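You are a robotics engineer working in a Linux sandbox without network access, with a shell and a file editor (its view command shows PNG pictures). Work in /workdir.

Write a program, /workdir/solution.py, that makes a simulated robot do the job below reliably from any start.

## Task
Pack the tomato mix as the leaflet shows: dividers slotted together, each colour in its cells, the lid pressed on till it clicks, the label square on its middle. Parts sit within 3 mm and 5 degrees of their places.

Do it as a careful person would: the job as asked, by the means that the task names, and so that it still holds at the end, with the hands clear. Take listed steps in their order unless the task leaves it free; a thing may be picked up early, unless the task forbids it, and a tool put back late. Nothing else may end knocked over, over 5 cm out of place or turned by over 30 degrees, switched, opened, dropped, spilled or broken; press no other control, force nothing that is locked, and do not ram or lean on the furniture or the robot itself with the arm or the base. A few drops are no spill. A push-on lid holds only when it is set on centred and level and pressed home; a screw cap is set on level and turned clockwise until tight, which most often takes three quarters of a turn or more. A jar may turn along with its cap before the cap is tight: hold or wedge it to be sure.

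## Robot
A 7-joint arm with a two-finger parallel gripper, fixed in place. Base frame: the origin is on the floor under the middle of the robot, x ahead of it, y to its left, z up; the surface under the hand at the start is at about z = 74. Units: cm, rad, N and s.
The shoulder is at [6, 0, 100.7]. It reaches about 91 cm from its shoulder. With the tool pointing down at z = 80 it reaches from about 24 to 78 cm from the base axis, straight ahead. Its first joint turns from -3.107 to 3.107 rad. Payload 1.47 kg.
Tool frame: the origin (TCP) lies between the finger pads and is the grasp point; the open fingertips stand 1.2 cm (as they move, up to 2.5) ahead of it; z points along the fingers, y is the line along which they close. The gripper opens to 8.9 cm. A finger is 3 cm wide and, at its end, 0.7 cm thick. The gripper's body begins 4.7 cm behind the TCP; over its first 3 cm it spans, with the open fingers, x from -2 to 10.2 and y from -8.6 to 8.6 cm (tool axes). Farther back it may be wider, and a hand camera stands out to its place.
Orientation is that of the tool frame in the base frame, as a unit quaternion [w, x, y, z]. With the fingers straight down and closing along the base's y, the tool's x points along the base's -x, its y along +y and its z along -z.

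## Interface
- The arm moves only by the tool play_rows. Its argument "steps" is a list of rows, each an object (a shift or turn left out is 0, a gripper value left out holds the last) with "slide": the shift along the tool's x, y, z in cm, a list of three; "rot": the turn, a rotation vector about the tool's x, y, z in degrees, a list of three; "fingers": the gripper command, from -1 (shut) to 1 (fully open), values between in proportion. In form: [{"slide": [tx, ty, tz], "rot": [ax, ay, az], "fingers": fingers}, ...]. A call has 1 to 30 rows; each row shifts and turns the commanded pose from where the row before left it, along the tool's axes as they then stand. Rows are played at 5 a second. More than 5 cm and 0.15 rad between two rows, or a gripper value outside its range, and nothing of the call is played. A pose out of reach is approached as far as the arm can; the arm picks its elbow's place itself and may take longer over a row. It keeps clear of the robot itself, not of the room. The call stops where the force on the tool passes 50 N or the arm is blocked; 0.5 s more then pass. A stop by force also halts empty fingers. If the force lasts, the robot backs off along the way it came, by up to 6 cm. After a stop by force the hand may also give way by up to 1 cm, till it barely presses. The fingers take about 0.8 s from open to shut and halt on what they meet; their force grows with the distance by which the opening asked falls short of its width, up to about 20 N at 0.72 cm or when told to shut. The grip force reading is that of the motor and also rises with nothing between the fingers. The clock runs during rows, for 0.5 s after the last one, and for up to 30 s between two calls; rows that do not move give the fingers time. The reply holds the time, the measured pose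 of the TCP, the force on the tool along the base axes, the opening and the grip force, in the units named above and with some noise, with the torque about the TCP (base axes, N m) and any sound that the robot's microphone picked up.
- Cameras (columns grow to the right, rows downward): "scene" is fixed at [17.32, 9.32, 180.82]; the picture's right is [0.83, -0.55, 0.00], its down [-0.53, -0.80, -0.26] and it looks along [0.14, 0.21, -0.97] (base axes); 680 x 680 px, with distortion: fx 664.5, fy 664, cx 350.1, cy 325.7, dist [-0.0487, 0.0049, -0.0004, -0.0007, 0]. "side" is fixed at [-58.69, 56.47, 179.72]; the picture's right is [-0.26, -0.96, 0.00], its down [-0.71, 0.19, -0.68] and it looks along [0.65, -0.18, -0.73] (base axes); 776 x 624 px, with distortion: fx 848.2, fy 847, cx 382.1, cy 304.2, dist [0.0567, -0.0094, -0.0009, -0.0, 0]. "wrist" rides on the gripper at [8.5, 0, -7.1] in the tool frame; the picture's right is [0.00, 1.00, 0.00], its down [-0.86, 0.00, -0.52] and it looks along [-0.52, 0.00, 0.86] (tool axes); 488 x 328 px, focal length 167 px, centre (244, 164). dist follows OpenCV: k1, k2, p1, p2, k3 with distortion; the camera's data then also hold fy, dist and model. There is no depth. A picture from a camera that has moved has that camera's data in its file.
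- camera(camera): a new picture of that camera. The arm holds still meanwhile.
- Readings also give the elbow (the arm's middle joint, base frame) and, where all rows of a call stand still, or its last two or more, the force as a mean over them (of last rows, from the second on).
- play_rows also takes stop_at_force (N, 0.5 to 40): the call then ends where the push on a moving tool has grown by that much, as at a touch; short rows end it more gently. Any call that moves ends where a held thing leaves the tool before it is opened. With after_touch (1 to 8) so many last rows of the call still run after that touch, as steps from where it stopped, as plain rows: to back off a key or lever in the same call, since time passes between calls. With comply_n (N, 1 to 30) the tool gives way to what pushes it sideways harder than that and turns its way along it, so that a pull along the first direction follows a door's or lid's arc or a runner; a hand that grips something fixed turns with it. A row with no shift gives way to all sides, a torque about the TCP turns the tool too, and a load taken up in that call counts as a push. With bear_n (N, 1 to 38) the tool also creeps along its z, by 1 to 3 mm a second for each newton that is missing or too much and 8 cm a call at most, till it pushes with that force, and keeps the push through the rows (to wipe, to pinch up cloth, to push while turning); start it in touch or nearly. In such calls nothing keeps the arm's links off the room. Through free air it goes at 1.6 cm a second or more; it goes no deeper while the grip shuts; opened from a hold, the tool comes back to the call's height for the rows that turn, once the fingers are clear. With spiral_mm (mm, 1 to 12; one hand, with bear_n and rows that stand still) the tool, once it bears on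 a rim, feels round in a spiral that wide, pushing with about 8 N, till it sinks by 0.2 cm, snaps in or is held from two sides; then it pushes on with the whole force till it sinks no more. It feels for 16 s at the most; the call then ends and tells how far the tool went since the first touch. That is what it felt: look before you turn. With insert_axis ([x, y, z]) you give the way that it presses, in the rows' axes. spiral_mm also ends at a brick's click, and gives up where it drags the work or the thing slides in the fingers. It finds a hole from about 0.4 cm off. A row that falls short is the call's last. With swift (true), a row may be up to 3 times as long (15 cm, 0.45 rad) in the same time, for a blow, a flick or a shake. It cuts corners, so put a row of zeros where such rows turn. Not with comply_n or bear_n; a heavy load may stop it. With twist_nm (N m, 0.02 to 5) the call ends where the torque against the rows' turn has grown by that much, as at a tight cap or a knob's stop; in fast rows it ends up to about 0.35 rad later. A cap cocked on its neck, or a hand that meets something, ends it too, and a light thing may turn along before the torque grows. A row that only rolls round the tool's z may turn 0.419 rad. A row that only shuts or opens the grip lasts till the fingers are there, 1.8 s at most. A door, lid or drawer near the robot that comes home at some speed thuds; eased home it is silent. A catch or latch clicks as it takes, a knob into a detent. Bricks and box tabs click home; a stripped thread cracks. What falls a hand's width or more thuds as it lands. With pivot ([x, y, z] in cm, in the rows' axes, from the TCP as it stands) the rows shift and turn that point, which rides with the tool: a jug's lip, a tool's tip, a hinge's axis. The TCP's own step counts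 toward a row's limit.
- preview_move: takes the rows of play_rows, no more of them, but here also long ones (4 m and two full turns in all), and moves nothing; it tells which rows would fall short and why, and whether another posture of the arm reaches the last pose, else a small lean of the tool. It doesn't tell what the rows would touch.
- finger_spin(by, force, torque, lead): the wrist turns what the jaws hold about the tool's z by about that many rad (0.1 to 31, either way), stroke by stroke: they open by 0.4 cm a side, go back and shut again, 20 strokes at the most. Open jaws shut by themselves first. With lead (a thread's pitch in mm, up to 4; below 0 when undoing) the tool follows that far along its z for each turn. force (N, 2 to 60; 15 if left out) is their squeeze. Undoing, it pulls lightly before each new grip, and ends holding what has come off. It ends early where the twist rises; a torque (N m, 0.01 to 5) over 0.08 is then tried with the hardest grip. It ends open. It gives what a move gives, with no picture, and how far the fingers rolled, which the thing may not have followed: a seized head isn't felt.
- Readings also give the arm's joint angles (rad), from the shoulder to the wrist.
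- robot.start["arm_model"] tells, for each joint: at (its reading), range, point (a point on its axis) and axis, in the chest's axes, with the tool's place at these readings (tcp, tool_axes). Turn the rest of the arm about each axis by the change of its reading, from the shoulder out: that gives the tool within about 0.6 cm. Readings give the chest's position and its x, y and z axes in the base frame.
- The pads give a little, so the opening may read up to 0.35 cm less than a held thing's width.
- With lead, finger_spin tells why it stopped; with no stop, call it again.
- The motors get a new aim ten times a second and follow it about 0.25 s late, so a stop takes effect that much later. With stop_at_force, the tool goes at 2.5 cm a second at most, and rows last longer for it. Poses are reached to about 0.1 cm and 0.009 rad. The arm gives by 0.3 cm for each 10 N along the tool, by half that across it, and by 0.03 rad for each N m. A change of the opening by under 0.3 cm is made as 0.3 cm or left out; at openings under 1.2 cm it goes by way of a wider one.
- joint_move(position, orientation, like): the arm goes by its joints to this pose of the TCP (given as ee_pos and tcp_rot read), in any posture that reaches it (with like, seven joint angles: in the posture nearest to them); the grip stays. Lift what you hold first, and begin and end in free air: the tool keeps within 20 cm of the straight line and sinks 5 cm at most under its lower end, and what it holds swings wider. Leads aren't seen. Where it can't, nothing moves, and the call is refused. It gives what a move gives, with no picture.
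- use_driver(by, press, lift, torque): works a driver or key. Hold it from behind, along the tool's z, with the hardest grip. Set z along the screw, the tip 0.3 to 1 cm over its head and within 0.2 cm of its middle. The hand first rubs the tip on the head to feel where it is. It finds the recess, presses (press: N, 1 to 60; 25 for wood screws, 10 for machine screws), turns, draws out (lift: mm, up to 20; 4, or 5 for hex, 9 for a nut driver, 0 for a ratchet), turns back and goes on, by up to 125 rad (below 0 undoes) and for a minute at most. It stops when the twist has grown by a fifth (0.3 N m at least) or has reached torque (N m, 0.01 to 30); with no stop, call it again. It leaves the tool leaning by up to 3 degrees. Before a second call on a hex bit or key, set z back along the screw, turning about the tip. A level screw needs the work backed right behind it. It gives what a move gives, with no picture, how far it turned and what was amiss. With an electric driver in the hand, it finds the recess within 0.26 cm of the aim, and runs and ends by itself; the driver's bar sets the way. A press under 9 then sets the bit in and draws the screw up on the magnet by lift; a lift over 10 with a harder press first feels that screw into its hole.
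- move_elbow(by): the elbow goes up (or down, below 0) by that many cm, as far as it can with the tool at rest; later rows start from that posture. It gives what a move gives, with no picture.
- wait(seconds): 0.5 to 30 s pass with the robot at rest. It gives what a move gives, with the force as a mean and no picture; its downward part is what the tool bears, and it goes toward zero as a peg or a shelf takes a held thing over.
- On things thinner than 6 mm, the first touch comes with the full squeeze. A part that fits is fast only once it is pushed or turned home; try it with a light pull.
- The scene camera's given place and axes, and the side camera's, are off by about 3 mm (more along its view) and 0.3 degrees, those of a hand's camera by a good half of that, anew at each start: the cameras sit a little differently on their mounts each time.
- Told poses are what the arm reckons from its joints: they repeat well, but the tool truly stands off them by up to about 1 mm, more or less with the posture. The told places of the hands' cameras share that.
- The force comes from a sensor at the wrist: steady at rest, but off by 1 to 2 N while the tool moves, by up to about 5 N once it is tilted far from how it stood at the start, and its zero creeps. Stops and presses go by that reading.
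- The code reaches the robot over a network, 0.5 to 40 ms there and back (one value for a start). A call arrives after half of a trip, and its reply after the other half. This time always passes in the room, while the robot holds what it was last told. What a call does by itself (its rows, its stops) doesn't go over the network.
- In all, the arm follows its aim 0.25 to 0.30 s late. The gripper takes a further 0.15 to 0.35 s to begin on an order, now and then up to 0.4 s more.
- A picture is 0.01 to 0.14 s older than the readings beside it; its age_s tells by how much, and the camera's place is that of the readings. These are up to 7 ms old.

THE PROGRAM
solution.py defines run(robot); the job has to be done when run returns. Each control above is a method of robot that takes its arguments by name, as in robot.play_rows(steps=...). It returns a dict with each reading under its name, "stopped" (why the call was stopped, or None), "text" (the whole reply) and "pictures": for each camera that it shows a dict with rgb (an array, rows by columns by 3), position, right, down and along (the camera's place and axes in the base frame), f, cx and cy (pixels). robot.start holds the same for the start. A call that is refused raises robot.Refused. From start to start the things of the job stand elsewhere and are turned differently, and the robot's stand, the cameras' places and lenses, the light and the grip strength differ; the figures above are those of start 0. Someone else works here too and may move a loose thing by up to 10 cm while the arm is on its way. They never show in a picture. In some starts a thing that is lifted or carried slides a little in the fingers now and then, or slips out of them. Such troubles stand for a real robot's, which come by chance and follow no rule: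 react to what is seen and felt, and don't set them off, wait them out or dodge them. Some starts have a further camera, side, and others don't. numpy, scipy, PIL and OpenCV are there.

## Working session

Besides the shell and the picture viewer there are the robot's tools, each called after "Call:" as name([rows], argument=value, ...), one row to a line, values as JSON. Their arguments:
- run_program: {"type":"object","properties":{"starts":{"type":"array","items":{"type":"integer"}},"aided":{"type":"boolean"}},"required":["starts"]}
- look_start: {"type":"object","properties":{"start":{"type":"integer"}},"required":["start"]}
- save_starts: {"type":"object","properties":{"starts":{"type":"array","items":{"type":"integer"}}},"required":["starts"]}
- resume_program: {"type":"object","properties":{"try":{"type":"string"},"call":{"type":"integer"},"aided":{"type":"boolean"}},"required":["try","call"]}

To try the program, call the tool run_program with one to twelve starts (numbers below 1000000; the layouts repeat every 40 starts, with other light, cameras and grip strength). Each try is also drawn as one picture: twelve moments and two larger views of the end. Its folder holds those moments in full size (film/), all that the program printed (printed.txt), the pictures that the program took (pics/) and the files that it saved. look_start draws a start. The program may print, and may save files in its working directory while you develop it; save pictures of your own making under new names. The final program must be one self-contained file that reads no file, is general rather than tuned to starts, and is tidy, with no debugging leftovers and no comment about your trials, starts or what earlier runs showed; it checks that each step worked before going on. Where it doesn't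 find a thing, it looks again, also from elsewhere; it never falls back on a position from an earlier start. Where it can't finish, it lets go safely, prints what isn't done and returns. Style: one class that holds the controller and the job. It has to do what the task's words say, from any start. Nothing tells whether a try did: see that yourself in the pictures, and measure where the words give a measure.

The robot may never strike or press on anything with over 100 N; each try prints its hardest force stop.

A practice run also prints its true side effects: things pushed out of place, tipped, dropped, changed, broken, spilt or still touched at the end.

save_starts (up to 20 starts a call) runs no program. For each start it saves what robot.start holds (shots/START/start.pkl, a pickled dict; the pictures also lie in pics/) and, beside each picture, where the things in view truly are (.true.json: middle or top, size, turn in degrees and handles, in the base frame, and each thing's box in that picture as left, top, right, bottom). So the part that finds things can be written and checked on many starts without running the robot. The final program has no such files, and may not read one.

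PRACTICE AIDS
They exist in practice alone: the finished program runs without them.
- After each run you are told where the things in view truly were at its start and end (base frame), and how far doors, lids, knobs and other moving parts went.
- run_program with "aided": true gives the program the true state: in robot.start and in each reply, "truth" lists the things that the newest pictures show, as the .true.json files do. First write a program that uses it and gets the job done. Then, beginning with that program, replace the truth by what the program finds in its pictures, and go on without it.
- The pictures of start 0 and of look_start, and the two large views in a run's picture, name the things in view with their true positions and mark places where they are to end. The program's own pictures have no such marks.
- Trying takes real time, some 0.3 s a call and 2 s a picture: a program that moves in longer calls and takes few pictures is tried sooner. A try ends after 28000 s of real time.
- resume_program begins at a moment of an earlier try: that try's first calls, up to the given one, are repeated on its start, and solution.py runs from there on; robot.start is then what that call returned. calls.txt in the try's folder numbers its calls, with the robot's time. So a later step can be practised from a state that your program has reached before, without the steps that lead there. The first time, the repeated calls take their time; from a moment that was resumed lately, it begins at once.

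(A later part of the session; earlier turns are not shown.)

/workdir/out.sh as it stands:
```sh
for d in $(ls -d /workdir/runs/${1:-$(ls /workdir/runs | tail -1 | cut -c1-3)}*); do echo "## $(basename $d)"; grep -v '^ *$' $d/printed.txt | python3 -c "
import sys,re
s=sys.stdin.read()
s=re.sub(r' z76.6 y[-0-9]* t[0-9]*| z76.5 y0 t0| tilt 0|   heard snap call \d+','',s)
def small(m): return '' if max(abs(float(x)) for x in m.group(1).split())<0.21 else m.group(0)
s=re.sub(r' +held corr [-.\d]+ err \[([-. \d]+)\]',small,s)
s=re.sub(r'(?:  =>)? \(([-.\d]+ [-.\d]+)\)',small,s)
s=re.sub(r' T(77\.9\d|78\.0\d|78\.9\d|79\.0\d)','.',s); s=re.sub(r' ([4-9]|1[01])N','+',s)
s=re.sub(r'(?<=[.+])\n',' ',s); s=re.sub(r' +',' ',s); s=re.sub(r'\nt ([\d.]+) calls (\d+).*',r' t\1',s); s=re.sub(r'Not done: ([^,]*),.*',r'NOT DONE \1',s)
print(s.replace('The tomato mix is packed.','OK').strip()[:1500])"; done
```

Call:
run_program(starts=[2,31,4,6,9,10,11,12,13,14,15,16], aided=true)

```text
start 2: the program ran to its end; ended at 434 s after 322 calls; force stops 0; side effects: none; picture: runs/036_start2/film.png
truly, at the start (base frame, cm): long divider middle [55.8, -23.7, 76.1], turned -121.0 degrees; short divider middle [45.5, -17.5, 76.1], turned -121.0 degrees; short divider middle [48.9, -19.6, 76.1], turned -121.0 degrees; short divider middle [52.4, -21.7, 76.1], turned -121.0 degrees; cocktail tomato middle [53.2, 28.9, 76.0], turned -178.0 degrees; cocktail tomato middle [66.5, 36.2, 76.0], turned -131.0 degrees; cocktail tomato middle [46.1, 35.4, 76.0], turned -84.0 degrees; cocktail tomato middle [59.9, 29.2, 76.0], turned -37.0 degrees; cocktail tomato middle [66.7, 29.4, 76.0], turned 10.0 degrees; cocktail tomato middle [52.9, 35.7, 76.0], turned 57.0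 degrees; cocktail tomato middle [59.7, 35.9, 76.0], turned 104.0 degrees; cocktail tomato middle [46.4, 28.6, 76.0], turned 151.0 degrees; tomato label middle [45.3, 51.3, 81.0], turned -89.0 degrees; domed lid middle [70.3, -9.5, 75.0], turned 80.0 degrees; narrow label dispenser middle [51.0, 51.3, 77.6], turned -89.0 degrees; pulp tray middle [56.4, 32.4, 74.7], turned -88.0 degrees
truly, at the end (base frame, cm): long divider middle [55.6, 7.6, 76.5], turned -90.0 degrees; short divider middle [55.7, 12.5, 76.5], turned -180.0 degrees; short divider middle [55.7, 7.6, 76.5], turned 180.0 degrees; short divider middle [55.7, 2.7, 76.5], turned -180.0 degrees; cocktail tomato middle [53.2, 14.7, 76.6], turned 141.0 degrees; cocktail tomato middle [57.9, 0.3, 76.6], turned -162.0 degrees; cocktail tomato middle [57.9, 14.7, 76.6], turned -125.0 degrees; cocktail tomato middle [53.2, 0.5, 76.6], turned -70.0 degrees; cocktail tomato middle [53.2, 5.1, 76.6], turned -15.0 degrees; cocktail tomato middle [58.1, 10.0, 76.6], turned 21.0 degrees; cocktail tomato middle [58.1, 5.2, 76.6], turned 75.0 degrees; cocktail tomato middle [53.2, 9.9, 76.6], turned 113.0 degrees; tomato label middle [55.7, 7.5, 80.0], turned -90.0 degrees; domed lid middle [55.6, 7.6, 79.0], turned 90.0 degrees; cell punnet middle [55.6, 7.6, 76.6], turned -90.0 degrees; pulp tray middle [56.4, 32.4, 74.7], turned -88.0 degrees
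t0) 7N (-0.11 0.11 z76.6 y-15 t0) 9N (-0.02 -0.04 z76.6 y18 t0)
   lid r 65 lean 0 w 6.8 True 9N o4.55   held corr 0.00 err [ 0.08 -0.06  0.01] tilt 0   held corr 0.00 err [0.11 0.   0.05] tilt 0 T77.97   heard snap call 272

   label skew 0 pitch 20 [ 1.4  0.5 -0.   1.9 -1.5  1.2  0.8] [-0.   -0.02  0.1 ] seen [-0.02  0.07]  => label (0.10 0.10 z80.0 y0 t0) lid (0.00 0.00 z79.0 y0 t0)
The tomato mix is packed.
t 433.8 calls 322 [0, 38, 62, 86, 110, 128, 146, 164, 182, 200, 218, 236, 254, 274]

start 31: the program ran to its end; ended at 408 s after 305 calls; force stops 0; side effects: none; picture: runs/036_start31/film.png
truly, at the start (base frame, cm): long divider middle [26.5, -60.2, 76.1], turned -132.0 degrees; short divider middle [17.6, -52.2, 76.1], turned -132.0 degrees; short divider middle [20.6, -54.9, 76.1], turned -132.0 degrees; short divider middle [23.5, -57.6, 76.1], turned -132.0 degrees; cocktail tomato middle [58.3, -24.6, 76.0], turned 140.0 degrees; cocktail tomato middle [73.1, -28.0, 76.0], turned -173.0 degrees; cocktail tomato middle [57.4, -15.0, 76.0], turned -126.0 degrees; cocktail tomato middle [63.6, -28.9, 76.0], turned -79.0 degrees; cocktail tomato middle [68.8, -33.2, 76.0], turned -32.0 degrees; cocktail tomato middle [62.7, -19.3, 76.0], turned 15.0 degrees; cocktail tomato middle [67.9, -23.7, 76.0], turned 62.0 degrees; cocktail tomato middle [53.1, -20.3, 76.0], turned 109.0 degrees; tomato label middle [86.2, -20.1, 81.0], turned -163.0 degrees; domed lid middle [32.8, -80.2, 75.0], turned -62.0 degrees; pulp tray middle [63.1, -24.1, 74.7], turned -130.0 degrees; cell punnet middle [48.1, -44.5, 76.6], turned -135.0 degrees
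truly, at the end (base frame, cm): long divider middle [48.3, -44.6, 76.5], turned -135.0 degrees; short divider middle [51.7, -41.2, 76.5], turned -45.0 degrees; short divider middle [48.3, -44.6, 76.5], turned -45.0 degrees; short divider middle [44.8, -48.0, 76.5], turned -45.0 degrees; cocktail tomato middle [51.6, -38.0, 76.6], turned 122.0 degrees; cocktail tomato middle [44.8, -51.3, 76.6], turned 171.0 degrees; cocktail tomato middle [54.9, -41.2, 76.6], turned -151.0 degrees; cocktail tomato middle [41.4, -47.8, 76.6], turned -96.0 degrees; cocktail tomato middle [44.7, -44.5, 76.6], turned -44.0 degrees; cocktail tomato middle [51.5, -44.7, 76.6], turned -6.0 degrees; cocktail tomato middle [48.3, -48.1, 76.6], turned 37.0 degrees; cocktail tomato middle [48.2, -41.2, 76.6], turned 89.0 degrees; tomato label middle [86.2, -20.1, 81.0], turned -163.0 degrees; domed lid middle [48.3, -44.5, 79.6], turned -45.0 degrees; cell punnet middle [48.2, -44.6, 76.6], turned -135.0 degrees; pulp tray middle [63.1, -24.1, 74.7], turned -130.0 degrees
[-0.6  0.7 -0.3  1.4  0.2  1.   1.4]
   lid r 64 lean 0 w 6.8 True   pinch touch 0.67lid: the fingers met something on the way down
   MISHAP at call 294 log 47 [ 49.8 -46.2  82.7] [-0.6  0.7 -0.3  1.4  0.2  1.   1.4]
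   lid r 64 lean 0 w 6.8 True   pinch touch 0.68lid: the fingers met something on the way down
   MISHAP at call 303 log 48 [ 50.  -46.2  82.7] [-0.6  0.7 -0.3  1.4  0.2  1.   1.4]
Not done: lid, label
t 408.4 calls 305 [0, 38, 62, 86, 110, 128, 146, 164, 182, 200, 218, 236, 254]

start 4: the program ran to its end; ended at 504 s after 374 calls; force stops 0; side effects: none; picture: runs/036_start4/film.png
truly, at the start (base frame, cm): long divider middle [46.7, 20.7, 76.1], turned -43.0 degrees; short divider middle [38.5, 11.9, 76.1], turned -43.0 degrees; short divider middle [41.2, 14.8, 76.1], turned -43.0 degrees; short divider middle [43.9, 17.8, 76.1], turned -43.0 degrees; cocktail tomato middle [13.4, 50.9, 76.0], turned -138.0 degrees; cocktail tomato middle [18.9, 65.1, 76.0], turned -91.0 degrees; cocktail tomato middle [3.8, 51.4, 76.0], turned -44.0 degrees; cocktail tomato middle [18.4, 55.5, 76.0], turned 3.0 degrees; cocktail tomato middle [23.5, 60.0, 76.0], turned 50.0 degrees; cocktail tomato middle [8.8, 55.9, 76.0], turned 97.0 degrees; cocktail tomato middle [13.9, 60.5, 76.0], turned 144.0 degrees; cocktail tomato middle [8.4, 46.3, 76.0], turned -169.0 degrees; tomato label middle [6.8, 78.1, 81.0], turned -66.0 degrees; domed lid middle [68.9, 30.4, 75.0], turned 19.0 degrees; cell punnet middle [30.4, 41.0, 76.6], turned -45.0 degrees; pulp tray middle [13.6, 55.7, 74.7], turned -48.0 degrees
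truly, at the end (base frame, cm): long divider middle [30.4, 41.2, 76.5], turned 135.0 degrees; short divider middle [27.0, 44.6, 76.5], turned 45.0 degrees; short divider middle [30.5, 41.2, 76.5], turned 45.0 degrees; short divider middle [33.9, 37.7, 76.5], turned 45.0 degrees; cocktail tomato middle [23.7, 44.6, 76.6], turned -170.0 degrees; cocktail tomato middle [37.1, 37.7, 76.6], turned -127.0 degrees; cocktail tomato middle [27.1, 47.9, 76.6], turned -94.0 degrees; cocktail tomato middle [33.6, 34.3, 76.6], turned -25.0 degrees; cocktail tomato middle [30.3, 37.7, 76.6], turned 19.0 degrees; cocktail tomato middle [30.5, 44.5, 76.6], turned 53.0 degrees; cocktail tomato middle [33.7, 41.1, 76.6], turned 109.0 degrees; cocktail tomato middle [27.1, 41.1, 76.6], turned 154.0 degrees; tomato label middle [40.4, 10.1, 75.6], turned 69.0 degrees; domed lid middle [30.5, 41.1, 79.0], turned 135.0 degrees; pulp tray middle [13.6, 55.7, 74.7], turned -48.0 degrees; cell punnet middle [30.5, 41.1, 76.6], turned -45.0 degrees
.8 -0.2]
 seen None  => label (28.91 -14.94 z75.6 y24 t2) lid (0.00 0.00 z79.0 y0 t0)
label: it is nowhere to be seen
   MISHAP at call 347 log 64 [  3.7  41.9 108.7] [ 1.3 -0.6  0.2  2.4  0.2  0.8 -0.2]
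 seen None  => label (28.93 -14.90 z75.6 y24 t2) lid (0.00 0.00 z79.0 y0 t0)
label: it is nowhere to be seen
   MISHAP at call 371 log 71 [  3.8  42.  108.7] [ 1.3 -0.6  0.2  2.4  0.2  0.8 -0.2]
Not done: label
t 503.8 calls 373 [0, 38, 62, 86, 110, 128, 146, 164, 182, 200, 218, 236, 254, 274]

start 6: the program ran to its end; ended at 501 s after 373 calls; force stops 0; side effects: mix label is still touched; picture: runs/036_start6/film.png
truly, at the start (base frame, cm): long divider middle [52.0, 20.8, 76.1], turned -14.0 degrees; short divider middle [49.1, 9.2, 76.1], turned -14.0 degrees; short divider middle [50.1, 13.1, 76.1], turned -14.0 degrees; short divider middle [51.0, 17.0, 76.1], turned -14.0 degrees; cocktail tomato middle [14.8, 47.1, 76.0], turned -133.0 degrees; cocktail tomato middle [19.0, 61.7, 76.0], turned -86.0 degrees; cocktail tomato middle [5.2, 46.8, 76.0], turned -39.0 degrees; cocktail tomato middle [19.4, 52.1, 76.0], turned 8.0 degrees; cocktail tomato middle [24.0, 57.1, 76.0], turned 55.0 degrees; cocktail tomato middle [9.8, 51.7, 76.0], turned 102.0 degrees; cocktail tomato middle [14.4, 56.7, 76.0], turned 149.0 degrees; cocktail tomato middle [10.2, 42.1, 76.0], turned -164.0 degrees; tomato label middle [13.5, 69.1, 81.0], turned -14.0 degrees; domed lid middle [46.9, 48.8, 75.0], turned -43.0 degrees; divider rack middle [50.6, 15.0, 74.7], turned -14.0 degrees; cell punnet middle [33.9, 37.5, 76.6], turned -45.0 degrees
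truly, at the end (base frame, cm): long divider middle [34.2, 37.5, 76.5], turned 135.0 degrees; short divider middle [34.2, 37.5, 76.5], turned 45.0 degrees; short divider middle [30.7, 40.9, 76.5], turned 45.0 degrees; short divider middle [37.6, 34.1, 76.5], turned 46.0 degrees; cocktail tomato middle [27.4, 41.0, 76.6], turned -172.0 degrees; cocktail tomato middle [40.9, 34.1, 76.6], turned -120.0 degrees; cocktail tomato middle [30.7, 44.3, 76.6], turned -86.0 degrees; cocktail tomato middle [37.6, 30.5, 76.6], turned -28.0 degrees; cocktail tomato middle [34.1, 34.0, 76.6], turned 28.0 degrees; cocktail tomato middle [34.1, 40.9, 76.6], turned 61.0 degrees; cocktail tomato middle [37.6, 37.4, 76.6], turned 118.0 degrees; cocktail tomato middle [30.8, 37.4, 76.6], turned 153.0 degrees; tomato label middle [0.1, 43.6, 106.7], turned -91.0 degrees; domed lid middle [34.1, 37.5, 79.0], turned -45.0 degrees; pulp tray middle [14.6, 51.9, 74.7], turned -43.0 degrees; cell punnet middle [34.1, 37.5, 76.6], turned -45.0 degrees
 0.8 -0.2]
 seen None  => label (-4.45 -2.48 z86.5 y0 t91) lid (0.00 0.00 z79.0 y0 t0)
label: it is nowhere to be seen
   MISHAP at call 346 log 64 [  4.8  42.1 108.7] [ 1.3 -0.6  0.2  2.4  0.2  0.8 -0.2]
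 seen None  => label (-4.38 -2.42 z86.3 y1 t90) lid (0.00 0.00 z79.0 y0 t0)
label: it is nowhere to be seen
   MISHAP at call 370 log 71 [  4.7  42.  108.6] [ 1.3 -0.6  0.2  2.4  0.2  0.8 -0.2]
Not done: label
t 500.6 calls 372 [0, 38, 62, 86, 110, 128, 146, 164, 182, 200, 218, 236, 254, 274]

start 9: the program ran to its end; ended at 442 s after 322 calls; force stops 0; side effects: none; picture: runs/036_start9/film.png
truly, at the start (base frame, cm): long divider middle [55.8, 21.9, 76.1], turned -29.0 degrees; short divider middle [50.0, 11.3, 76.1], turned -29.0 degrees; short divider middle [51.9, 14.8, 76.1], turned -29.0 degrees; short divider middle [53.9, 18.3, 76.1], turned -29.0 degrees; cocktail tomato middle [15.4, 57.8, 76.0], turned -133.0 degrees; cocktail tomato middle [19.7, 72.4, 76.0], turned -86.0 degrees; cocktail tomato middle [5.8, 57.5, 76.0], turned -39.0 degrees; cocktail tomato middle [20.0, 62.8, 76.0], turned 8.0 degrees; cocktail tomato middle [24.7, 67.7, 76.0], turned 55.0 degrees; cocktail tomato middle [10.4, 62.5, 76.0], turned 102.0 degrees; cocktail tomato middle [15.1, 67.4, 76.0], turned 149.0 degrees; cocktail tomato middle [10.7, 52.9, 76.0], turned -164.0 degrees; tomato label middle [6.4, 72.1, 81.0], turned -23.0 degrees; domed lid middle [61.2, 32.2, 75.0], turned -45.0 degrees; cell punnet middle [33.9, 44.5, 76.6], turned -45.0 degrees; divider rack middle [52.9, 16.6, 74.7], turned -29.0 degrees
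truly, at the end (base frame, cm): long divider middle [33.9, 44.8, 76.5], turned 135.0 degrees; short divider middle [37.4, 41.4, 76.5], turned 45.0 degrees; short divider middle [33.9, 44.8, 76.5], turned 45.0 degrees; short divider middle [30.5, 48.2, 76.5], turned 45.0 degrees; cocktail tomato middle [27.2, 48.1, 76.6], turned -173.0 degrees; cocktail tomato middle [40.6, 41.4, 76.6], turned -122.0 degrees; cocktail tomato middle [30.5, 51.4, 76.6], turned -86.0 degrees; cocktail tomato middle [37.2, 37.9, 76.6], turned -29.0 degrees; cocktail tomato middle [33.9, 41.3, 76.6], turned 25.0 degrees; cocktail tomato middle [33.9, 48.1, 76.6], turned 60.0 degrees; cocktail tomato middle [37.2, 44.7, 76.6], turned 117.0 degrees; cocktail tomato middle [30.6, 44.7, 76.6], turned 151.0 degrees; tomato label middle [34.2, 44.6, 80.0], turned -45.0 degrees; domed lid middle [33.9, 44.8, 79.0], turned 135.0 degrees; cell punnet middle [33.9, 44.8, 76.6], turned -45.0 degrees; pulp tray middle [15.2, 62.6, 74.7], turned -43.0 degrees
 t0) 7N (-0.07 -0.06 z76.6 y-18 t0) 9N (-0.07 -0.05 z76.6 y13 t0)
   lid r 64 lean 0 w 6.8 True 7N o4.64   held corr 0.00 err [-0.07 -0.02  0.15] tilt 0   held corr 0.00 err [0.02 0.03 0.17] tilt 0 T78.06   heard snap call 272

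   label skew 0 pitch 20 [ 1.4  0.4  0.4  2.1 -2.3  0.8  0.9] [-0.06 -0.05  0.1 ] seen [0.28 0.04]  => label (0.35 0.07 z80.0 y0 t0) lid (0.00 0.00 z79.0 y0 t0)
The tomato mix is packed.
t 441.5 calls 322 [0, 38, 62, 86, 110, 128, 146, 164, 182, 200, 218, 236, 254, 274]

start 10: the program ran to its end; ended at 657 s after 464 calls; force stops 0; side effects: mix label is still touched; picture: runs/036_start10/film.png
truly, at the start (base frame, cm): long divider middle [58.4, 9.6, 76.1], turned -52.0 degrees; short divider middle [48.9, 2.2, 76.1], turned -52.0 degrees; short divider middle [52.1, 4.7, 76.1], turned -52.0 degrees; short divider middle [55.2, 7.1, 76.1], turned -52.0 degrees; cocktail tomato middle [17.7, 44.0, 76.0], turned -135.0 degrees; cocktail tomato middle [22.6, 58.4, 76.0], turned -88.0 degrees; cocktail tomato middle [8.1, 44.0, 76.0], turned -41.0 degrees; cocktail tomato middle [22.5, 48.8, 76.0], turned 6.0 degrees; cocktail tomato middle [27.4, 53.6, 76.0], turned 53.0 degrees; cocktail tomato middle [12.9, 48.8, 76.0], turned 100.0 degrees; cocktail tomato middle [17.7, 53.6, 76.0], turned 147.0 degrees; cocktail tomato middle [12.9, 39.2, 76.0], turned -166.0 degrees; tomato label middle [19.5, 69.2, 81.0], turned -18.0 degrees; domed lid middle [68.0, 23.9, 75.0], turned -74.0 degrees; cell punnet middle [37.5, 33.9, 76.6], turned -45.0 degrees; leaflet middle [66.3, 56.9, 87.3], turned -43.0 degrees
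truly, at the end (base frame, cm): long divider middle [37.7, 33.8, 76.5], turned 135.0 degrees; short divider middle [34.2, 37.3, 76.5], turned 45.0 degrees; short divider middle [37.7, 33.9, 76.5], turned 45.0 degrees; short divider middle [41.1, 30.4, 76.5], turned 45.0 degrees; cocktail tomato middle [30.9, 37.2, 76.6], turned -176.0 degrees; cocktail tomato middle [44.3, 30.4, 76.6], turned -117.0 degrees; cocktail tomato middle [34.1, 40.6, 76.6], turned -85.0 degrees; cocktail tomato middle [40.9, 27.0, 76.6], turned -30.0 degrees; cocktail tomato middle [37.4, 30.5, 76.6], turned 31.0 degrees; cocktail tomato middle [37.6, 37.3, 76.6], turned 62.0 degrees; cocktail tomato middle [40.7, 33.6, 76.6], turned 119.0 degrees; cocktail tomato middle [34.2, 33.9, 76.6], turned 148.0 degrees; tomato label middle [5.0, 42.4, 105.9], turned -94.0 degrees; domed lid middle [37.6, 33.9, 79.0], turned 135.0 degrees; pulp tray middle [17.7, 48.8, 74.7], turned -45.0 degrees; cell punnet middle [37.6, 33.9, 76.6], turned -45.0 degrees
 -0.2]
 seen None  => label (-4.37 -4.26 z86.5 y9 t97) lid (0.00 0.00 z79.0 y0 t0)
label: it is nowhere to be seen
   MISHAP at call 437 log 70 [  9.3  41.8 108.4] [ 1.2 -0.6  0.2  2.4  0.2  0.8 -0.2]
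 seen None  => label (-4.78 -4.28 z86.6 y23 t106) lid (0.00 0.00 z79.0 y0 t0)
label: it is nowhere to be seen
   MISHAP at call 461 log 77 [  9.4  42.1 108.8] [ 1.2 -0.6  0.2  2.4  0.2  0.8 -0.2]
Not done: label
t 657.0 calls 463 [0, 94, 119, 143, 167, 185, 203, 221, 239, 257, 275, 293, 311, 366]

start 11: the program ran to its end; ended at 275 s after 183 calls; force stops 0; side effects: none; picture: runs/036_start11/film.png
truly, at the start (base frame, cm): long divider middle [51.8, 14.5, 76.1], turned -58.0 degrees; short divider middle [41.6, 8.2, 76.1], turned -58.0 degrees; short divider middle [45.0, 10.3, 76.1], turned -58.0 degrees; short divider middle [48.4, 12.4, 76.1], turned -58.0 degrees; cocktail tomato middle [15.1, 52.9, 76.0], turned -123.0 degrees; cocktail tomato middle [16.7, 68.0, 76.0], turned -76.0 degrees; cocktail tomato middle [5.7, 50.8, 76.0], turned -29.0 degrees; cocktail tomato middle [18.8, 58.6, 76.0], turned 18.0 degrees; cocktail tomato middle [22.5, 64.3, 76.0], turned 65.0 degrees; cocktail tomato middle [9.4, 56.5, 76.0], turned 112.0 degrees; cocktail tomato middle [13.1, 62.3, 76.0], turned 159.0 degrees; cocktail tomato middle [11.5, 47.1, 76.0], turned -154.0 degrees; tomato label middle [-1.6, 65.6, 81.0], turned -17.0 degrees; domed lid middle [67.0, 30.3, 75.0], turned -164.0 degrees; cell punnet middle [30.4, 41.0, 76.6], turned -45.0 degrees; leaflet middle [54.2, 66.7, 87.3], turned -43.0 degrees
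truly, at the end (base frame, cm): long divider middle [42.3, 26.7, 77.7], turned 27.0 degrees; short divider middle [41.6, 8.2, 76.1], turned -58.0 degrees; short divider middle [45.0, 10.3, 76.1], turned -58.0 degrees; short divider middle [48.4, 12.4, 76.1], turned -58.0 degrees; cocktail tomato middle [15.1, 52.9, 76.0], turned -123.0 degrees; cocktail tomato middle [16.7, 68.0, 76.0], turned -76.0 degrees; cocktail tomato middle [5.7, 50.8, 76.0], turned -29.0 degrees; cocktail tomato middle [18.8, 58.6, 76.0], turned 18.0 degrees; cocktail tomato middle [22.5, 64.3, 76.0], turned 65.0 degrees; cocktail tomato middle [9.4, 56.5, 76.0], turned 112.0 degrees; cocktail tomato middle [13.1, 62.3, 76.0], turned 159.0 degrees; cocktail tomato middle [11.5, 47.1, 76.0], turned -154.0 degrees; tomato label middle [-1.6, 65.6, 81.0], turned -17.0 degrees; domed lid middle [67.0, 30.3, 75.0], turned -164.0 degrees; cell punnet middle [42.3, 26.7, 76.3], turned -153.0 degrees; pulp tray middle [14.1, 57.6, 74.7], turned -33.0 degrees
g 16 [30.  41.5 82.9] [ 0.9  0.2  0.2  2.2 -0.1  0.7 -1.3]
   let_go touch 2.16long divider: the punnet is not where it was
   MISHAP at call 181 log 17 [30.4 41.1 86.4] [ 0.8  0.2  0.3  2.2 -0.1  0.8 -1.3]
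Not done: long divider, short divider 1, short divider 2, short divider 3, red tomato in row 1, yellow tomato in row 1, green tomato in row 1, orange tomato in row 1, green tomato in row 2, orange tomato in row 2, red tomato in row 2, yellow tomato in row 2, lid, label
t 275.1 calls 183 [0]

start 12: the program ran to its end; ended at 379 s after 286 calls; force stops 0; side effects: none; picture: runs/036_start12/film.png
truly, at the start (base frame, cm): long divider middle [58.4, 9.1, 76.1], turned -65.0 degrees; short divider middle [47.5, 4.1, 76.1], turned -65.0 degrees; short divider middle [51.1, 5.7, 76.1], turned -65.0 degrees; short divider middle [54.7, 7.4, 76.1], turned -65.0 degrees; cocktail tomato middle [22.6, 48.2, 76.0], turned -137.0 degrees; cocktail tomato middle [27.9, 62.4, 76.0], turned -90.0 degrees; cocktail tomato middle [13.0, 48.6, 76.0], turned -43.0 degrees; cocktail tomato middle [27.6, 52.8, 76.0], turned 4.0 degrees; cocktail tomato middle [32.6, 57.5, 76.0], turned 51.0 degrees; cocktail tomato middle [18.0, 53.2, 76.0], turned 98.0 degrees; cocktail tomato middle [23.0, 57.8, 76.0], turned 145.0 degrees; cocktail tomato middle [17.6, 43.6, 76.0], turned -168.0 degrees; tomato label middle [16.6, 65.2, 81.0], turned -11.0 degrees; domed lid middle [63.1, 22.1, 75.0], turned -47.0 degrees; cell punnet middle [37.5, 33.9, 76.6], turned -45.0 degrees; divider rack middle [52.9, 6.6, 74.7], turned -65.0 degrees
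truly, at the end (base frame, cm): long divider middle [37.4, 34.1, 76.5], turned 135.0 degrees; short divider middle [40.9, 30.8, 76.5], turned 45.0 degrees; short divider middle [34.0, 37.6, 76.5], turned 45.0 degrees; short divider middle [37.4, 34.2, 76.5], turned 45.0 degrees; cocktail tomato middle [30.8, 37.5, 76.6], turned -166.0 degrees; cocktail tomato middle [27.9, 62.4, 76.0], turned -90.0 degrees; cocktail tomato middle [34.1, 40.9, 76.6], turned -80.0 degrees; cocktail tomato middle [40.8, 27.3, 76.6], turned -22.0 degrees; cocktail tomato middle [37.5, 30.6, 76.6], turned 32.0 degrees; cocktail tomato middle [37.5, 37.6, 76.6], turned 67.0 degrees; cocktail tomato middle [35.5, 37.7, 79.5], turned 180.0 degrees; cocktail tomato middle [34.2, 34.1, 76.6], turned 159.0 degrees; tomato label middle [16.6, 65.2, 81.0], turned -11.0 degrees; domed lid middle [63.1, 22.1, 75.0], turned -47.0 degrees; pulp tray middle [22.8, 53.0, 74.7], turned -47.0 degrees; cell punnet middle [37.5, 34.2, 76.6], turned -45.0 degrees
re to be seen
   MISHAP at call 246 log 42 [ 12.2  41.4 108.8] [ 1.1 -0.6  0.2  2.4  0.2  0.8 -0.2]
red tomato in row 2: it is nowhere to be seen
   MISHAP at call 265 log 47 [ 12.2  41.6 108.5] [ 1.1 -0.6  0.2  2.4  0.2  0.8 -0.2]
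red tomato in row 2: it is nowhere to be seen
   MISHAP at call 284 log 52 [ 12.2  41.5 108.6] [ 1.1 -0.6  0.2  2.4  0.2  0.8 -0.2]
Not done: red tomato in row 2, yellow tomato in row 2, lid, label
t 379.1 calls 286 [0, 38, 62, 86, 110, 128, 146, 164, 182, 200, 218]

start 13: the program ran to its end; ended at 537 s after 393 calls; force stops 0; side effects: mix label is still touched; picture: runs/036_start13/film.png
truly, at the start (base frame, cm): long divider middle [43.3, -24.5, 76.1], turned -109.0 degrees; short divider middle [32.0, -20.6, 76.1], turned -109.0 degrees; short divider middle [35.8, -21.9, 76.1], turned -109.0 degrees; short divider middle [39.6, -23.2, 76.1], turned -109.0 degrees; cocktail tomato middle [45.3, 22.3, 76.0], turned 178.0 degrees; cocktail tomato middle [59.1, 28.5, 76.0], turned -135.0 degrees; cocktail tomato middle [38.8, 29.3, 76.0], turned -88.0 degrees; cocktail tomato middle [52.1, 22.0, 76.0], turned -41.0 degrees; cocktail tomato middle [58.9, 21.7, 76.0], turned 6.0 degrees; cocktail tomato middle [45.6, 29.0, 76.0], turned 53.0 degrees; cocktail tomato middle [52.4, 28.8, 76.0], turned 100.0 degrees; cocktail tomato middle [38.5, 22.5, 76.0], turned 147.0 degrees; tomato label middle [51.0, 42.2, 81.0], turned -62.0 degrees; domed lid middle [60.5, -12.0, 75.0], turned 71.0 degrees; cell punnet middle [45.5, 2.5, 76.6], turned -90.0 degrees; pulp tray middle [48.8, 25.5, 74.7], turned -92.0 degrees
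truly, at the end (base frame, cm): long divider middle [45.6, 2.5, 76.5], turned 90.0 degrees; short divider middle [45.6, 2.6, 76.5], turned 0.0 degrees; short divider middle [45.6, -2.3, 76.5], turned 0.0 degrees; short divider middle [45.7, 7.4, 76.5], turned 0.0 degrees; cocktail tomato middle [43.4, 9.7, 76.6], turned 142.0 degrees; cocktail tomato middle [48.1, -4.6, 76.6], turned -164.0 degrees; cocktail tomato middle [48.0, 9.8, 76.6], turned -137.0 degrees; cocktail tomato middle [43.2, -4.6, 76.6], turned -75.0 degrees; cocktail tomato middle [43.4, 0.1, 76.6], turned -17.0 degrees; cocktail tomato middle [48.2, 4.9, 76.6], turned 15.0 degrees; cocktail tomato middle [48.2, 0.2, 76.6], turned 73.0 degrees; cocktail tomato middle [43.3, 5.0, 76.6], turned 105.0 degrees; tomato label middle [31.5, 33.4, 105.7], turned -133.0 degrees; domed lid middle [45.7, 2.5, 79.0], turned 90.0 degrees; pulp tray middle [48.8, 25.5, 74.7], turned -92.0 degrees; narrow label dispenser middle [56.0, 44.9, 77.6], turned -62.0 degrees
.8 -0.2]
 seen None  => label (-4.62 -4.08 z86.5 y3 t94) lid (0.00 0.00 z79.0 y0 t0)
label: it is nowhere to be seen
   MISHAP at call 365 log 67 [ 35.   30.5 108.7] [ 0.5 -0.6  0.2  2.4  0.2  0.8 -0.2]
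 seen None  => label (-4.41 -4.29 z86.5 y-1 t90) lid (0.00 0.00 z79.0 y0 t0)
label: it is nowhere to be seen
   MISHAP at call 390 log 74 [ 34.9  30.4 108.5] [ 0.5 -0.6  0.2  2.4  0.2  0.8 -0.2]
Not done: label
t 537.4 calls 392 [0, 38, 80, 104, 128, 146, 164, 182, 200, 218, 236, 254, 272, 292]

start 14: the program ran to its end; ended at 459 s after 336 calls; force stops 0; side effects: none; picture: runs/036_start14/film.png
truly, at the start (base frame, cm): long divider middle [68.4, 18.5, 76.1], turned -35.0 degrees; short divider middle [61.5, 8.7, 76.1], turned -35.0 degrees; short divider middle [63.8, 12.0, 76.1], turned -35.0 degrees; short divider middle [66.1, 15.2, 76.1], turned -35.0 degrees; cocktail tomato middle [33.8, 50.4, 76.0], turned -135.0 degrees; cocktail tomato middle [38.6, 64.8, 76.0], turned -88.0 degrees; cocktail tomato middle [24.1, 50.4, 76.0], turned -41.0 degrees; cocktail tomato middle [38.6, 55.2, 76.0], turned 6.0 degrees; cocktail tomato middle [43.4, 60.0, 76.0], turned 53.0 degrees; cocktail tomato middle [29.0, 55.2, 76.0], turned 100.0 degrees; cocktail tomato middle [33.8, 60.0, 76.0], turned 147.0 degrees; cocktail tomato middle [28.9, 45.6, 76.0], turned -166.0 degrees; tomato label middle [29.5, 71.5, 81.0], turned -23.0 degrees; domed lid middle [84.5, 32.7, 75.0], turned -20.0 degrees; divider rack middle [65.0, 13.6, 74.7], turned -35.0 degrees; cell punnet middle [51.6, 41.0, 76.6], turned -45.0 degrees
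truly, at the end (base frame, cm): long divider middle [51.6, 41.2, 76.5], turned -45.0 degrees; short divider middle [48.2, 44.6, 76.5], turned 45.0 degrees; short divider middle [51.6, 41.2, 76.5], turned 45.0 degrees; short divider middle [55.0, 37.7, 76.5], turned 45.0 degrees; cocktail tomato middle [44.8, 44.5, 76.6], turned -151.0 degrees; cocktail tomato middle [58.3, 37.7, 76.6], turned -96.0 degrees; cocktail tomato middle [48.2, 47.8, 76.6], turned -59.0 degrees; cocktail tomato middle [54.9, 34.4, 76.6], turned -9.0 degrees; cocktail tomato middle [51.6, 37.8, 76.6], turned 47.0 degrees; cocktail tomato middle [51.7, 44.5, 76.6], turned 83.0 degrees; cocktail tomato middle [55.0, 41.2, 76.6], turned 123.0 degrees; cocktail tomato middle [48.2, 41.1, 76.6], turned 178.0 degrees; tomato label middle [51.6, 41.1, 80.0], turned -45.0 degrees; domed lid middle [51.6, 41.2, 79.0], turned -45.0 degrees; cell punnet middle [51.6, 41.2, 76.6], turned -45.0 degrees; pulp tray middle [33.8, 55.2, 74.7], turned -45.0 degrees
orr 0.00 err [-0.1   0.15  0.21] tilt 0   rest_lid touch 1.16   lid r 61 lean 0 w 6.8 True 17N o5.19   held corr 0.00 err [ 0.09 -0.03 -0.02] tilt 0   held corr 0.00 err [ 0.04  0.06 -0.07] tilt 0 T77.99   heard snap call 286

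   label skew 0 pitch 20 [ 1.3  0.7 -0.   2.1  0.2 -0.9 -1.6] [-0.02  0.03  0.1 ] seen [0.08 0.18]  => label (0.07 -0.07 z80.0 y0 t0) lid (0.00 0.00 z79.0 y0 t0)
The tomato mix is packed.
t 458.7 calls 336 [0, 38, 62, 86, 110, 128, 146, 164, 182, 200, 218, 236, 254, 288]

start 15: the program ran to its end; ended at 445 s after 323 calls; force stops 0; side effects: none; picture: runs/036_start15/film.png
truly, at the start (base frame, cm): long divider middle [57.7, 16.6, 76.1], turned -47.0 degrees; short divider middle [48.9, 8.4, 76.1], turned -47.0 degrees; short divider middle [51.8, 11.1, 76.1], turned -47.0 degrees; short divider middle [54.7, 13.8, 76.1], turned -47.0 degrees; cocktail tomato middle [22.3, 51.8, 76.0], turned -136.0 degrees; cocktail tomato middle [27.3, 66.2, 76.0], turned -89.0 degrees; cocktail tomato middle [12.7, 51.9, 76.0], turned -42.0 degrees; cocktail tomato middle [27.2, 56.6, 76.0], turned 5.0 degrees; cocktail tomato middle [32.1, 61.3, 76.0], turned 52.0 degrees; cocktail tomato middle [17.6, 56.7, 76.0], turned 99.0 degrees; cocktail tomato middle [22.5, 61.4, 76.0], turned 146.0 degrees; cocktail tomato middle [17.5, 47.0, 76.0], turned -167.0 degrees; tomato label middle [16.6, 74.3, 81.0], turned -40.0 degrees; domed lid middle [62.1, 30.1, 75.0], turned -52.0 degrees; cell punnet middle [37.5, 41.0, 76.6], turned -45.0 degrees; pulp tray middle [22.4, 56.6, 74.7], turned -46.0 degrees
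truly, at the end (base frame, cm): long divider middle [37.7, 41.0, 76.5], turned 135.0 degrees; short divider middle [34.2, 44.5, 76.5], turned 45.0 degrees; short divider middle [37.7, 41.1, 76.5], turned 45.0 degrees; short divider middle [41.1, 37.6, 76.5], turned 45.0 degrees; cocktail tomato middle [30.8, 44.3, 76.6], turned -166.0 degrees; cocktail tomato middle [44.5, 37.5, 76.6], turned -115.0 degrees; cocktail tomato middle [34.2, 47.6, 76.6], turned -78.0 degrees; cocktail tomato middle [41.2, 34.3, 76.6], turned -22.0 degrees; cocktail tomato middle [37.6, 37.6, 76.6], turned 31.0 degrees; cocktail tomato middle [37.6, 44.5, 76.6], turned 67.0 degrees; cocktail tomato middle [41.0, 40.9, 76.6], turned 117.0 degrees; cocktail tomato middle [34.2, 41.1, 76.6], turned 160.0 degrees; tomato label middle [37.7, 41.0, 80.0], turned -45.0 degrees; domed lid middle [37.6, 41.1, 79.0], turned 135.0 degrees; cell punnet middle [37.6, 41.1, 76.6], turned -45.0 degrees; pulp tray middle [22.4, 56.6, 74.7], turned -46.0 degrees
76.6 y22 t0) 6N (0.14 -0.13 z76.6 y-18 t0) 8N (0.22 -0.05 z76.6 y20 t0)
   lid r 64 lean 0 w 6.8 True 6N o4.60   held corr 0.00 err [0.17 0.03 0.15] tilt 0   held corr 0.00 err [0.25 0.02 0.06] tilt 0 T78.08   heard snap call 273

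   label skew 0 pitch 20 [ 1.7  0.5  0.   1.8 -1.9  0.8  0.8] [0.08 0.05 0.1 ] seen [0.06 0.06]  => label (0.14 0.00 z80.0 y0 t0) lid (0.00 0.00 z79.0 y0 t0)
The tomato mix is packed.
t 445.0 calls 323 [0, 38, 62, 86, 110, 128, 146, 164, 182, 200, 218, 236, 254, 275]

start 16: the program ran to its end; ended at 442 s after 322 calls; force stops 0; side effects: none; picture: runs/036_start16/film.png
truly, at the start (base frame, cm): long divider middle [46.6, -27.4, 76.1], turned -89.0 degrees; short divider middle [34.6, -27.5, 76.1], turned -89.0 degrees; short divider middle [38.6, -27.5, 76.1], turned -89.0 degrees; short divider middle [42.6, -27.4, 76.1], turned -89.0 degrees; cocktail tomato middle [41.2, 20.2, 76.0], turned 170.0 degrees; cocktail tomato middle [55.7, 24.6, 76.0], turned -143.0 degrees; cocktail tomato middle [35.6, 28.1, 76.0], turned -96.0 degrees; cocktail tomato middle [47.9, 19.0, 76.0], turned -49.0 degrees; cocktail tomato middle [54.6, 17.9, 76.0], turned -2.0 degrees; cocktail tomato middle [42.3, 26.9, 76.0], turned 45.0 degrees; cocktail tomato middle [49.0, 25.7, 76.0], turned 92.0 degrees; cocktail tomato middle [34.5, 21.4, 76.0], turned 139.0 degrees; tomato label middle [40.0, 41.8, 81.0], turned -106.0 degrees; domed lid middle [63.7, -37.7, 75.0], turned -128.0 degrees; cell punnet middle [45.5, -2.5, 76.6], turned -90.0 degrees; pulp tray middle [45.1, 23.0, 74.7], turned -100.0 degrees
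truly, at the end (base frame, cm): long divider middle [45.6, -2.5, 76.5], turned -90.0 degrees; short divider middle [45.6, -7.3, 76.5], turned 0.0 degrees; short divider middle [45.6, 2.4, 76.5], turned 0.0 degrees; short divider middle [45.6, -2.4, 76.5], turned 0.0 degrees; cocktail tomato middle [43.0, 4.5, 76.6], turned 145.0 degrees; cocktail tomato middle [47.9, -9.7, 76.6], turned -172.0 degrees; cocktail tomato middle [47.9, 4.6, 76.6], turned -145.0 degrees; cocktail tomato middle [43.1, -9.6, 76.6], turned -70.0 degrees; cocktail tomato middle [43.2, -4.8, 76.6], turned -24.0 degrees; cocktail tomato middle [47.9, 0.0, 76.6], turned 5.0 degrees; cocktail tomato middle [48.0, -4.7, 76.6], turned 63.0 degrees; cocktail tomato middle [43.1, 0.0, 76.6], turned 107.0 degrees; tomato label middle [45.6, -2.5, 80.0], turned -90.0 degrees; domed lid middle [45.6, -2.4, 79.0], turned 90.0 degrees; cell punnet middle [45.6, -2.4, 76.6], turned -90.0 degrees; divider rack middle [40.6, -27.4, 74.7], turned -89.0 degrees
) 10N (-0.11 0.01 z76.6 y-27 t0) 10N (-0.01 -0.08 z76.6 y8 t0)
   lid r 69 lean 0 w 6.8 True 5N o4.60   held corr 0.00 err [-0.12 -0.02 -0.02] tilt 0   held corr 0.00 err [-0.    0.05 -0.05] tilt 0 T77.95   heard snap call 272

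   label skew 0 pitch 20 [ 1.5  0.5 -0.   2.  -1.2  1.4  0.9] [-0.07  0.03  0.1 ] seen [0.14 0.01]  => label (0.10 0.00 z80.0 y0 t0) lid (0.00 0.00 z79.0 y0 t0)
The tomato mix is packed.
t 442.2 calls 322 [0, 38, 62, 86, 110, 128, 146, 164, 182, 200, 218, 236, 254, 274]
```

```bash
cd /workdir; sh out.sh
```

```text
## 036_start10
held corr -0.21 err [-0.15 -0.02 0.41] T78.39 T78.39 T80.11 T80.11 T80.14 T79.87 T80.32long divider: it does not go in
 MISHAP at call 58 log 8 [37.1 34.2 83. ] [ 0.4 0.2 0.4 2.2 -0.1 0.7 -1.4]
 let_go touch 0.48. .. tilt 1.. .. +++++++ (0.15 -0.43)+ lid r 66 lean 0 w 6.8 True pinch touch 0.48lid: the fingers met something on the way down
 MISHAP at call 318 log 47 [68. 23.9 77.9] [ 0.1 1. 0.5 1.2 -0.4 1. -1.3]
 lid r 65 lean 0 w 6.8 True+ o4.61 held corr 0.00 err [0.22 0.05 0.16] held corr 0.00 err [0.21 0.07 0.08] T78.53 T78.49 T78.34 T78.78. T78.74 T78.39 T78.32
 label skew 0 pitch 20 [ 1.5 0.6 -0. 2.3 0.3 -1. -1.6] [ 0.08 -0.01 0.1 ]label: it found no way there; nothing moved
 MISHAP at call 389 log 56 [17. 61.3 94. ] [ 1.5 0.5 -0. 2.3 0.3 -0.9 -1.7]
 seen None => label (-4.46 -3.46 z86.6 y4 t99) lid (0.00 0.00 z79.0 y0 t0)
label: it is nowhere to be seen
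 MISHAP at call 413 log 63 [ 9.4 41.9 108.6] [ 1.2 -0.6 0.2 2.4 0.2 0.8 -0.2]
 seen None => label (-4.37 -4.26 z86.5 y9 t97) lid (0.00 0.00 z79.0 y0 t0)
label: it is nowhere to be seen
 MISHAP at call 437 log 70 [ 9.3 41.8 108.4] [ 1.2 -0.6 0.2 2.4 0.2 0.8 -0.2]
 seen None => label (-4.78 -4.28 z86.6 y23 t106) lid (0.00 0.00 z79.0 y0 t0)
label: it is nowhere to be seen
 MISHAP at call 461 log 77 [ 9.4 42.1 108.8] [ 1.2 -0.6 0.2 2.4 0.2 0.8 -0.2]
Not done: label t657.0
## 036_start11
held corr -0.33 err [-0.39 -0.06 0.15] tilt 1 T80.67 T79.97 T79.98 T79.96 T79.99 T79.97 T80.03long divider: it does not go in
 MISHAP at call 66 log 8 [29.8 41.6 82.9] [ 0.6 0.3 0.5 2.2 -0.2 0.7 -1.2]
letting go: it slipped out of the fingers
 held corr -0.30 err [-0.18 -0.01 0.62] tilt 1 T78.60 T78.60 T81.83 T78.59 T81.56 T78.59 T81.42long divider: it does not go in
 MISHAP at call 115 log 12 [30.1 41.6 82.9] [ 0.9 0.2 0.2 2.2 -0.1 0.7 -1.2]
 held corr -0.29 err [-0.19 -0.07 0.64] T78.61 T78.61 T81.88 T81.17. T80.37 T80.21long divider: it does not go in
 MISHAP at call 172 log 16 [30. 41.5 82.9] [ 0.9 0.2 0.2 2.2 -0.1 0.7 -1.3]
 let_go touch 2.16long divider: the punnet is not where it was
 MISHAP at call 181 log 17 [30.4 41.1 86.4] [ 0.8 0.2 0.3 2.2 -0.1 0.8 -1.3]
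NOT DONE long divider
## 036_start12
tilt 1. tilt 1.. .. .. +++++++red tomato in row 2: it slipped out of the fingers
 MISHAP at call 227 log 37 [39.5 35.8 83.8] [ 0.2 0.3 0.6 2.1 -0.3 0.8 0.2]
red tomato in row 2: it is nowhere to be seen
 MISHAP at call 246 log 42 [ 12.2 41.4 108.8] [ 1.1 -0.6 0.2 2.4 0.2 0.8 -0.2]
red tomato in row 2: it is nowhere to be seen
 MISHAP at call 265 log 47 [ 12.2 41.6 108.5] [ 1.1 -0.6 0.2 2.4 0.2 0.8 -0.2]
red tomato in row 2: it is nowhere to be seen
 MISHAP at call 284 log 52 [ 12.2 41.5 108.6] [ 1.1 -0.6 0.2 2.4 0.2 0.8 -0.2]
NOT DONE red tomato in row 2
## 036_start13
. short divider 1: it slipped out of the fingers
 MISHAP at call 46 log 10 [ 32. -20.5 84.1] [-0.7 -0.2 0. 2.7 0. 0.7 1.2]
.. .. .. + (0.10 0.21)+++++++ lid r 56 lean 0 w 6.8 True+ o4.60. label skew 0 pitch 20 [ 1.1 0.5 -0. 2.5 0.6 -1.1 -1.6] [-0.02 0.04 0.1 ]label: it found no way there; nothing moved
 MISHAP at call 315 log 53 [43.7 38.3 93.9] [ 1.1 0.3 -0. 2.5 0.7 -1. -1.7]
 seen None => label (-4.71 -2.98 z86.8 y2 t102) lid (0.00 0.00 z79.0 y0 t0)
label: it is nowhere to be seen
 MISHAP at call 340 log 60 [ 35.1 30.4 108.7] [ 0.5 -0.6 0.2 2.4 0.2 0.8 -0.2]
 seen None => label (-4.62 -4.08 z86.5 y3 t94) lid (0.00 0.00 z79.0 y0 t0)
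label: it is nowhere to be seen
 MISHAP at call 365 log 67 [ 35. 30.5 108.7] [ 0.5 -0.6 0.2 2.4 0.2 0.8 -0.2]
 seen None => label (-4.41 -4.29 z86.5 y-1 t90) lid (0.00 0.00 z79.0 y0 t0)
label: it is nowhere to be seen
 MISHAP at call 390 log 74 [ 34.9 30.4 108.5] [ 0.5 -0.6 0.2 2.4 0.2 0.8 -0.2]
Not done: label t537.4
## 036_start14
. .. .. .. ++++++++ (-0.04 -0.25)
 lid r 85 lean 45 w 7.6 False+ o5.08 held corr 0.00 err [-0.1 0.15 0.21] rest_lid touch 1.16 lid r 61 lean 0 w 6.8 True 17N o5.19. label skew 0 pitch 20 [ 1.3 0.7 -0. 2.1 0.2 -0.9 -1.6] [-0.02 0.03 0.1 ] seen [0.08 0.18] => label (0.07 -0.07 z80.0 y0 t0) lid (0.00 0.00 z79.0 y0 t0)
OK t 458.7 calls 336 [0, 38, 62, 86, 110, 128, 146, 164, 182, 200, 218, 236, 254, 288]
## 036_start15
. .. .. .. ++++++++ (0.22 -0.05)
 lid r 64 lean 0 w 6.8 True+ o4.60 held corr 0.00 err [0.25 0.02 0.06]. label skew 0 pitch 20 [ 1.7 0.5 0. 1.8 -1.9 0.8 0.8] [0.08 0.05 0.1 ] seen [0.06 0.06] => label (0.14 0.00 z80.0 y0 t0) lid (0.00 0.00 z79.0 y0 t0)
OK t 445.0 calls 323 [0, 38, 62, 86, 110, 128, 146, 164, 182, 200, 218, 236, 254, 275]
## 036_start16
. .. .. .. ++++++++ lid r 69 lean 0 w 6.8 True+ o4.60. label skew 0 pitch 20 [ 1.5 0.5 -0. 2. -1.2 1.4 0.9] [-0.07 0.03 0.1 ] seen [0.14 0.01] => label (0.10 0.00 z80.0 y0 t0) lid (0.00 0.00 z79.0 y0 t0)
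OK t 442.2 calls 322 [0, 38, 62, 86, 110, 128, 146, 164, 182, 200, 218, 236, 254, 274]
## 036_start2
. .. .. => (-0.10 -0.00 z76.5 y-1 t0)
.. ++++++++ lid r 65 lean 0 w 6.8 True+ o4.55. label skew 0 pitch 20 [ 1.4 0.5 -0. 1.9 -1.5 1.2 0.8] [-0. -0.02 0.1 ] seen [-0.02 0.07] => label (0.10 0.10 z80.0 y0 t0) lid (0.00 0.00 z79.0 y0 t0)
OK t 433.8 calls 322 [0, 38, 62, 86, 110, 128, 146, 164, 182, 200, 218, 236, 254, 274]
## 036_start31
. .. .. .. ++++++++ lid r 85 lean 38 w 6.8 False+ o4.56 rest_lid touch 1.12 lid r 64 lean 0 w 6.8 True pinch touch 0.68lid: the fingers met something on the way down
 MISHAP at call 276 log 45 [ 49.8 -46.3 82.7] [-0.6 0.7 -0.3 1.4 0.2 1. 1.4]
 lid r 64 lean 0 w 6.8 True pinch touch 0.66lid: the fingers met something on the way down
 MISHAP at call 285 log 46 [ 49.8 -46.3 82.6] [-0.6 0.7 -0.3 1.4 0.2 1. 1.4]
 lid r 64 lean 0 w 6.8 True pinch touch 0.67lid: the fingers met something on the way down
 MISHAP at call 294 log 47 [ 49.8 -46.2 82.7] [-0.6 0.7 -0.3 1.4 0.2 1. 1.4]
 lid r 64 lean 0 w 6.8 True pinch touch 0.68lid: the fingers met something on the way down
 MISHAP at call 303 log 48 [ 50. -46.2 82.7] [-0.6 0.7 -0.3 1.4 0.2 1. 1.4]
NOT DONE lid
## 036_start4
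. . T77.86
. T77.87
. T77.88
++++ (-0.12 -0.27)++++ lid r 70 lean 0 w 6.8 True+ o4.64 held corr 0.00 err [0.19 0.11 0.23] T78.17
 label skew 10 pitch 15 [ 1.5 1.1 0.8 1.2 -2.1 1.6 0.5] [ 0.02 -0.05 0.1 ]label: it found no way there; nothing moved
 MISHAP at call 297 log 50 [-0.8 74.2 93.8] [ 1.5 1.1 0.8 1.2 -2. 1.6 0.4]
 seen None => label (-4.60 -2.75 z86.2 y38 t115) lid (0.00 0.00 z79.0 y0 t0)
label: it is nowhere to be seen
 MISHAP at call 322 log 57 [ 3.9 42. 108.6] [ 1.3 -0.6 0.2 2.4 0.2 0.8 -0.2]
 seen None => label (28.91 -14.94 z75.6 y24 t2) lid (0.00 0.00 z79.0 y0 t0)
label: it is nowhere to be seen
 MISHAP at call 347 log 64 [ 3.7 41.9 108.7] [ 1.3 -0.6 0.2 2.4 0.2 0.8 -0.2]
 seen None => label (28.93 -14.90 z75.6 y24 t2) lid (0.00 0.00 z79.0 y0 t0)
label: it is nowhere to be seen
 MISHAP at call 371 log 71 [ 3.8 42. 108.7] [ 1.3 -0.6 0.2 2.4 0.2 0.8 -0.2]
Not done: label t503.8
## 036_start6
held corr -0.27 err [-0.22 -0.04 0.01]. .. .. .. ++++ (0.23 -0.06)++++ lid r 64 lean 0 w 6.8 True+ o4.61 T78.10
 label skew 0 pitch 20 [ 1.6 0.6 -0. 2.3 0.3 -1. -1.6] [0.16 0.04 0.1 ]label: it found no way there; nothing moved
 MISHAP at call 297 log 50 [11.7 61.1 94.1] [ 1.6 0.4 -0. 2.4 0.3 -0.9 -1.7]
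 seen None => label (-4.52 -2.84 z86.5 y0 t96) lid (0.00 0.00 z79.0 y0 t0)
label: it is nowhere to be seen
 MISHAP at call 321 log 57 [ 4.8 42. 108.6] [ 1.3 -0.6 0.2 2.4 0.2 0.8 -0.2]
 seen None => label (-4.45 -2.48 z86.5 y0 t91) lid (0.00 0.00 z79.0 y0 t0)
label: it is nowhere to be seen
 MISHAP at call 346 log 64 [ 4.8 42.1 108.7] [ 1.3 -0.6 0.2 2.4 0.2 0.8 -0.2]
 seen None => label (-4.38 -2.42 z86.3 y1 t90) lid (0.00 0.00 z79.0 y0 t0)
label: it is nowhere to be seen
 MISHAP at call 370 log 71 [ 4.7 42. 108.6] [ 1.3 -0.6 0.2 2.4 0.2 0.8 -0.2]
Not done: label t500.6
## 036_start9
. .. .. .. ++++++++ lid r 64 lean 0 w 6.8 True+ o4.64. label skew 0 pitch 20 [ 1.4 0.4 0.4 2.1 -2.3 0.8 0.9] [-0.06 -0.05 0.1 ] seen [0.28 0.04] => label (0.35 0.07 z80.0 y0 t0) lid (0.00 0.00 z79.0 y0 t0)
OK t 441.5 calls 322 [0, 38, 62, 86, 110, 128, 146, 164, 182, 200, 218, 236, 254, 274]
```

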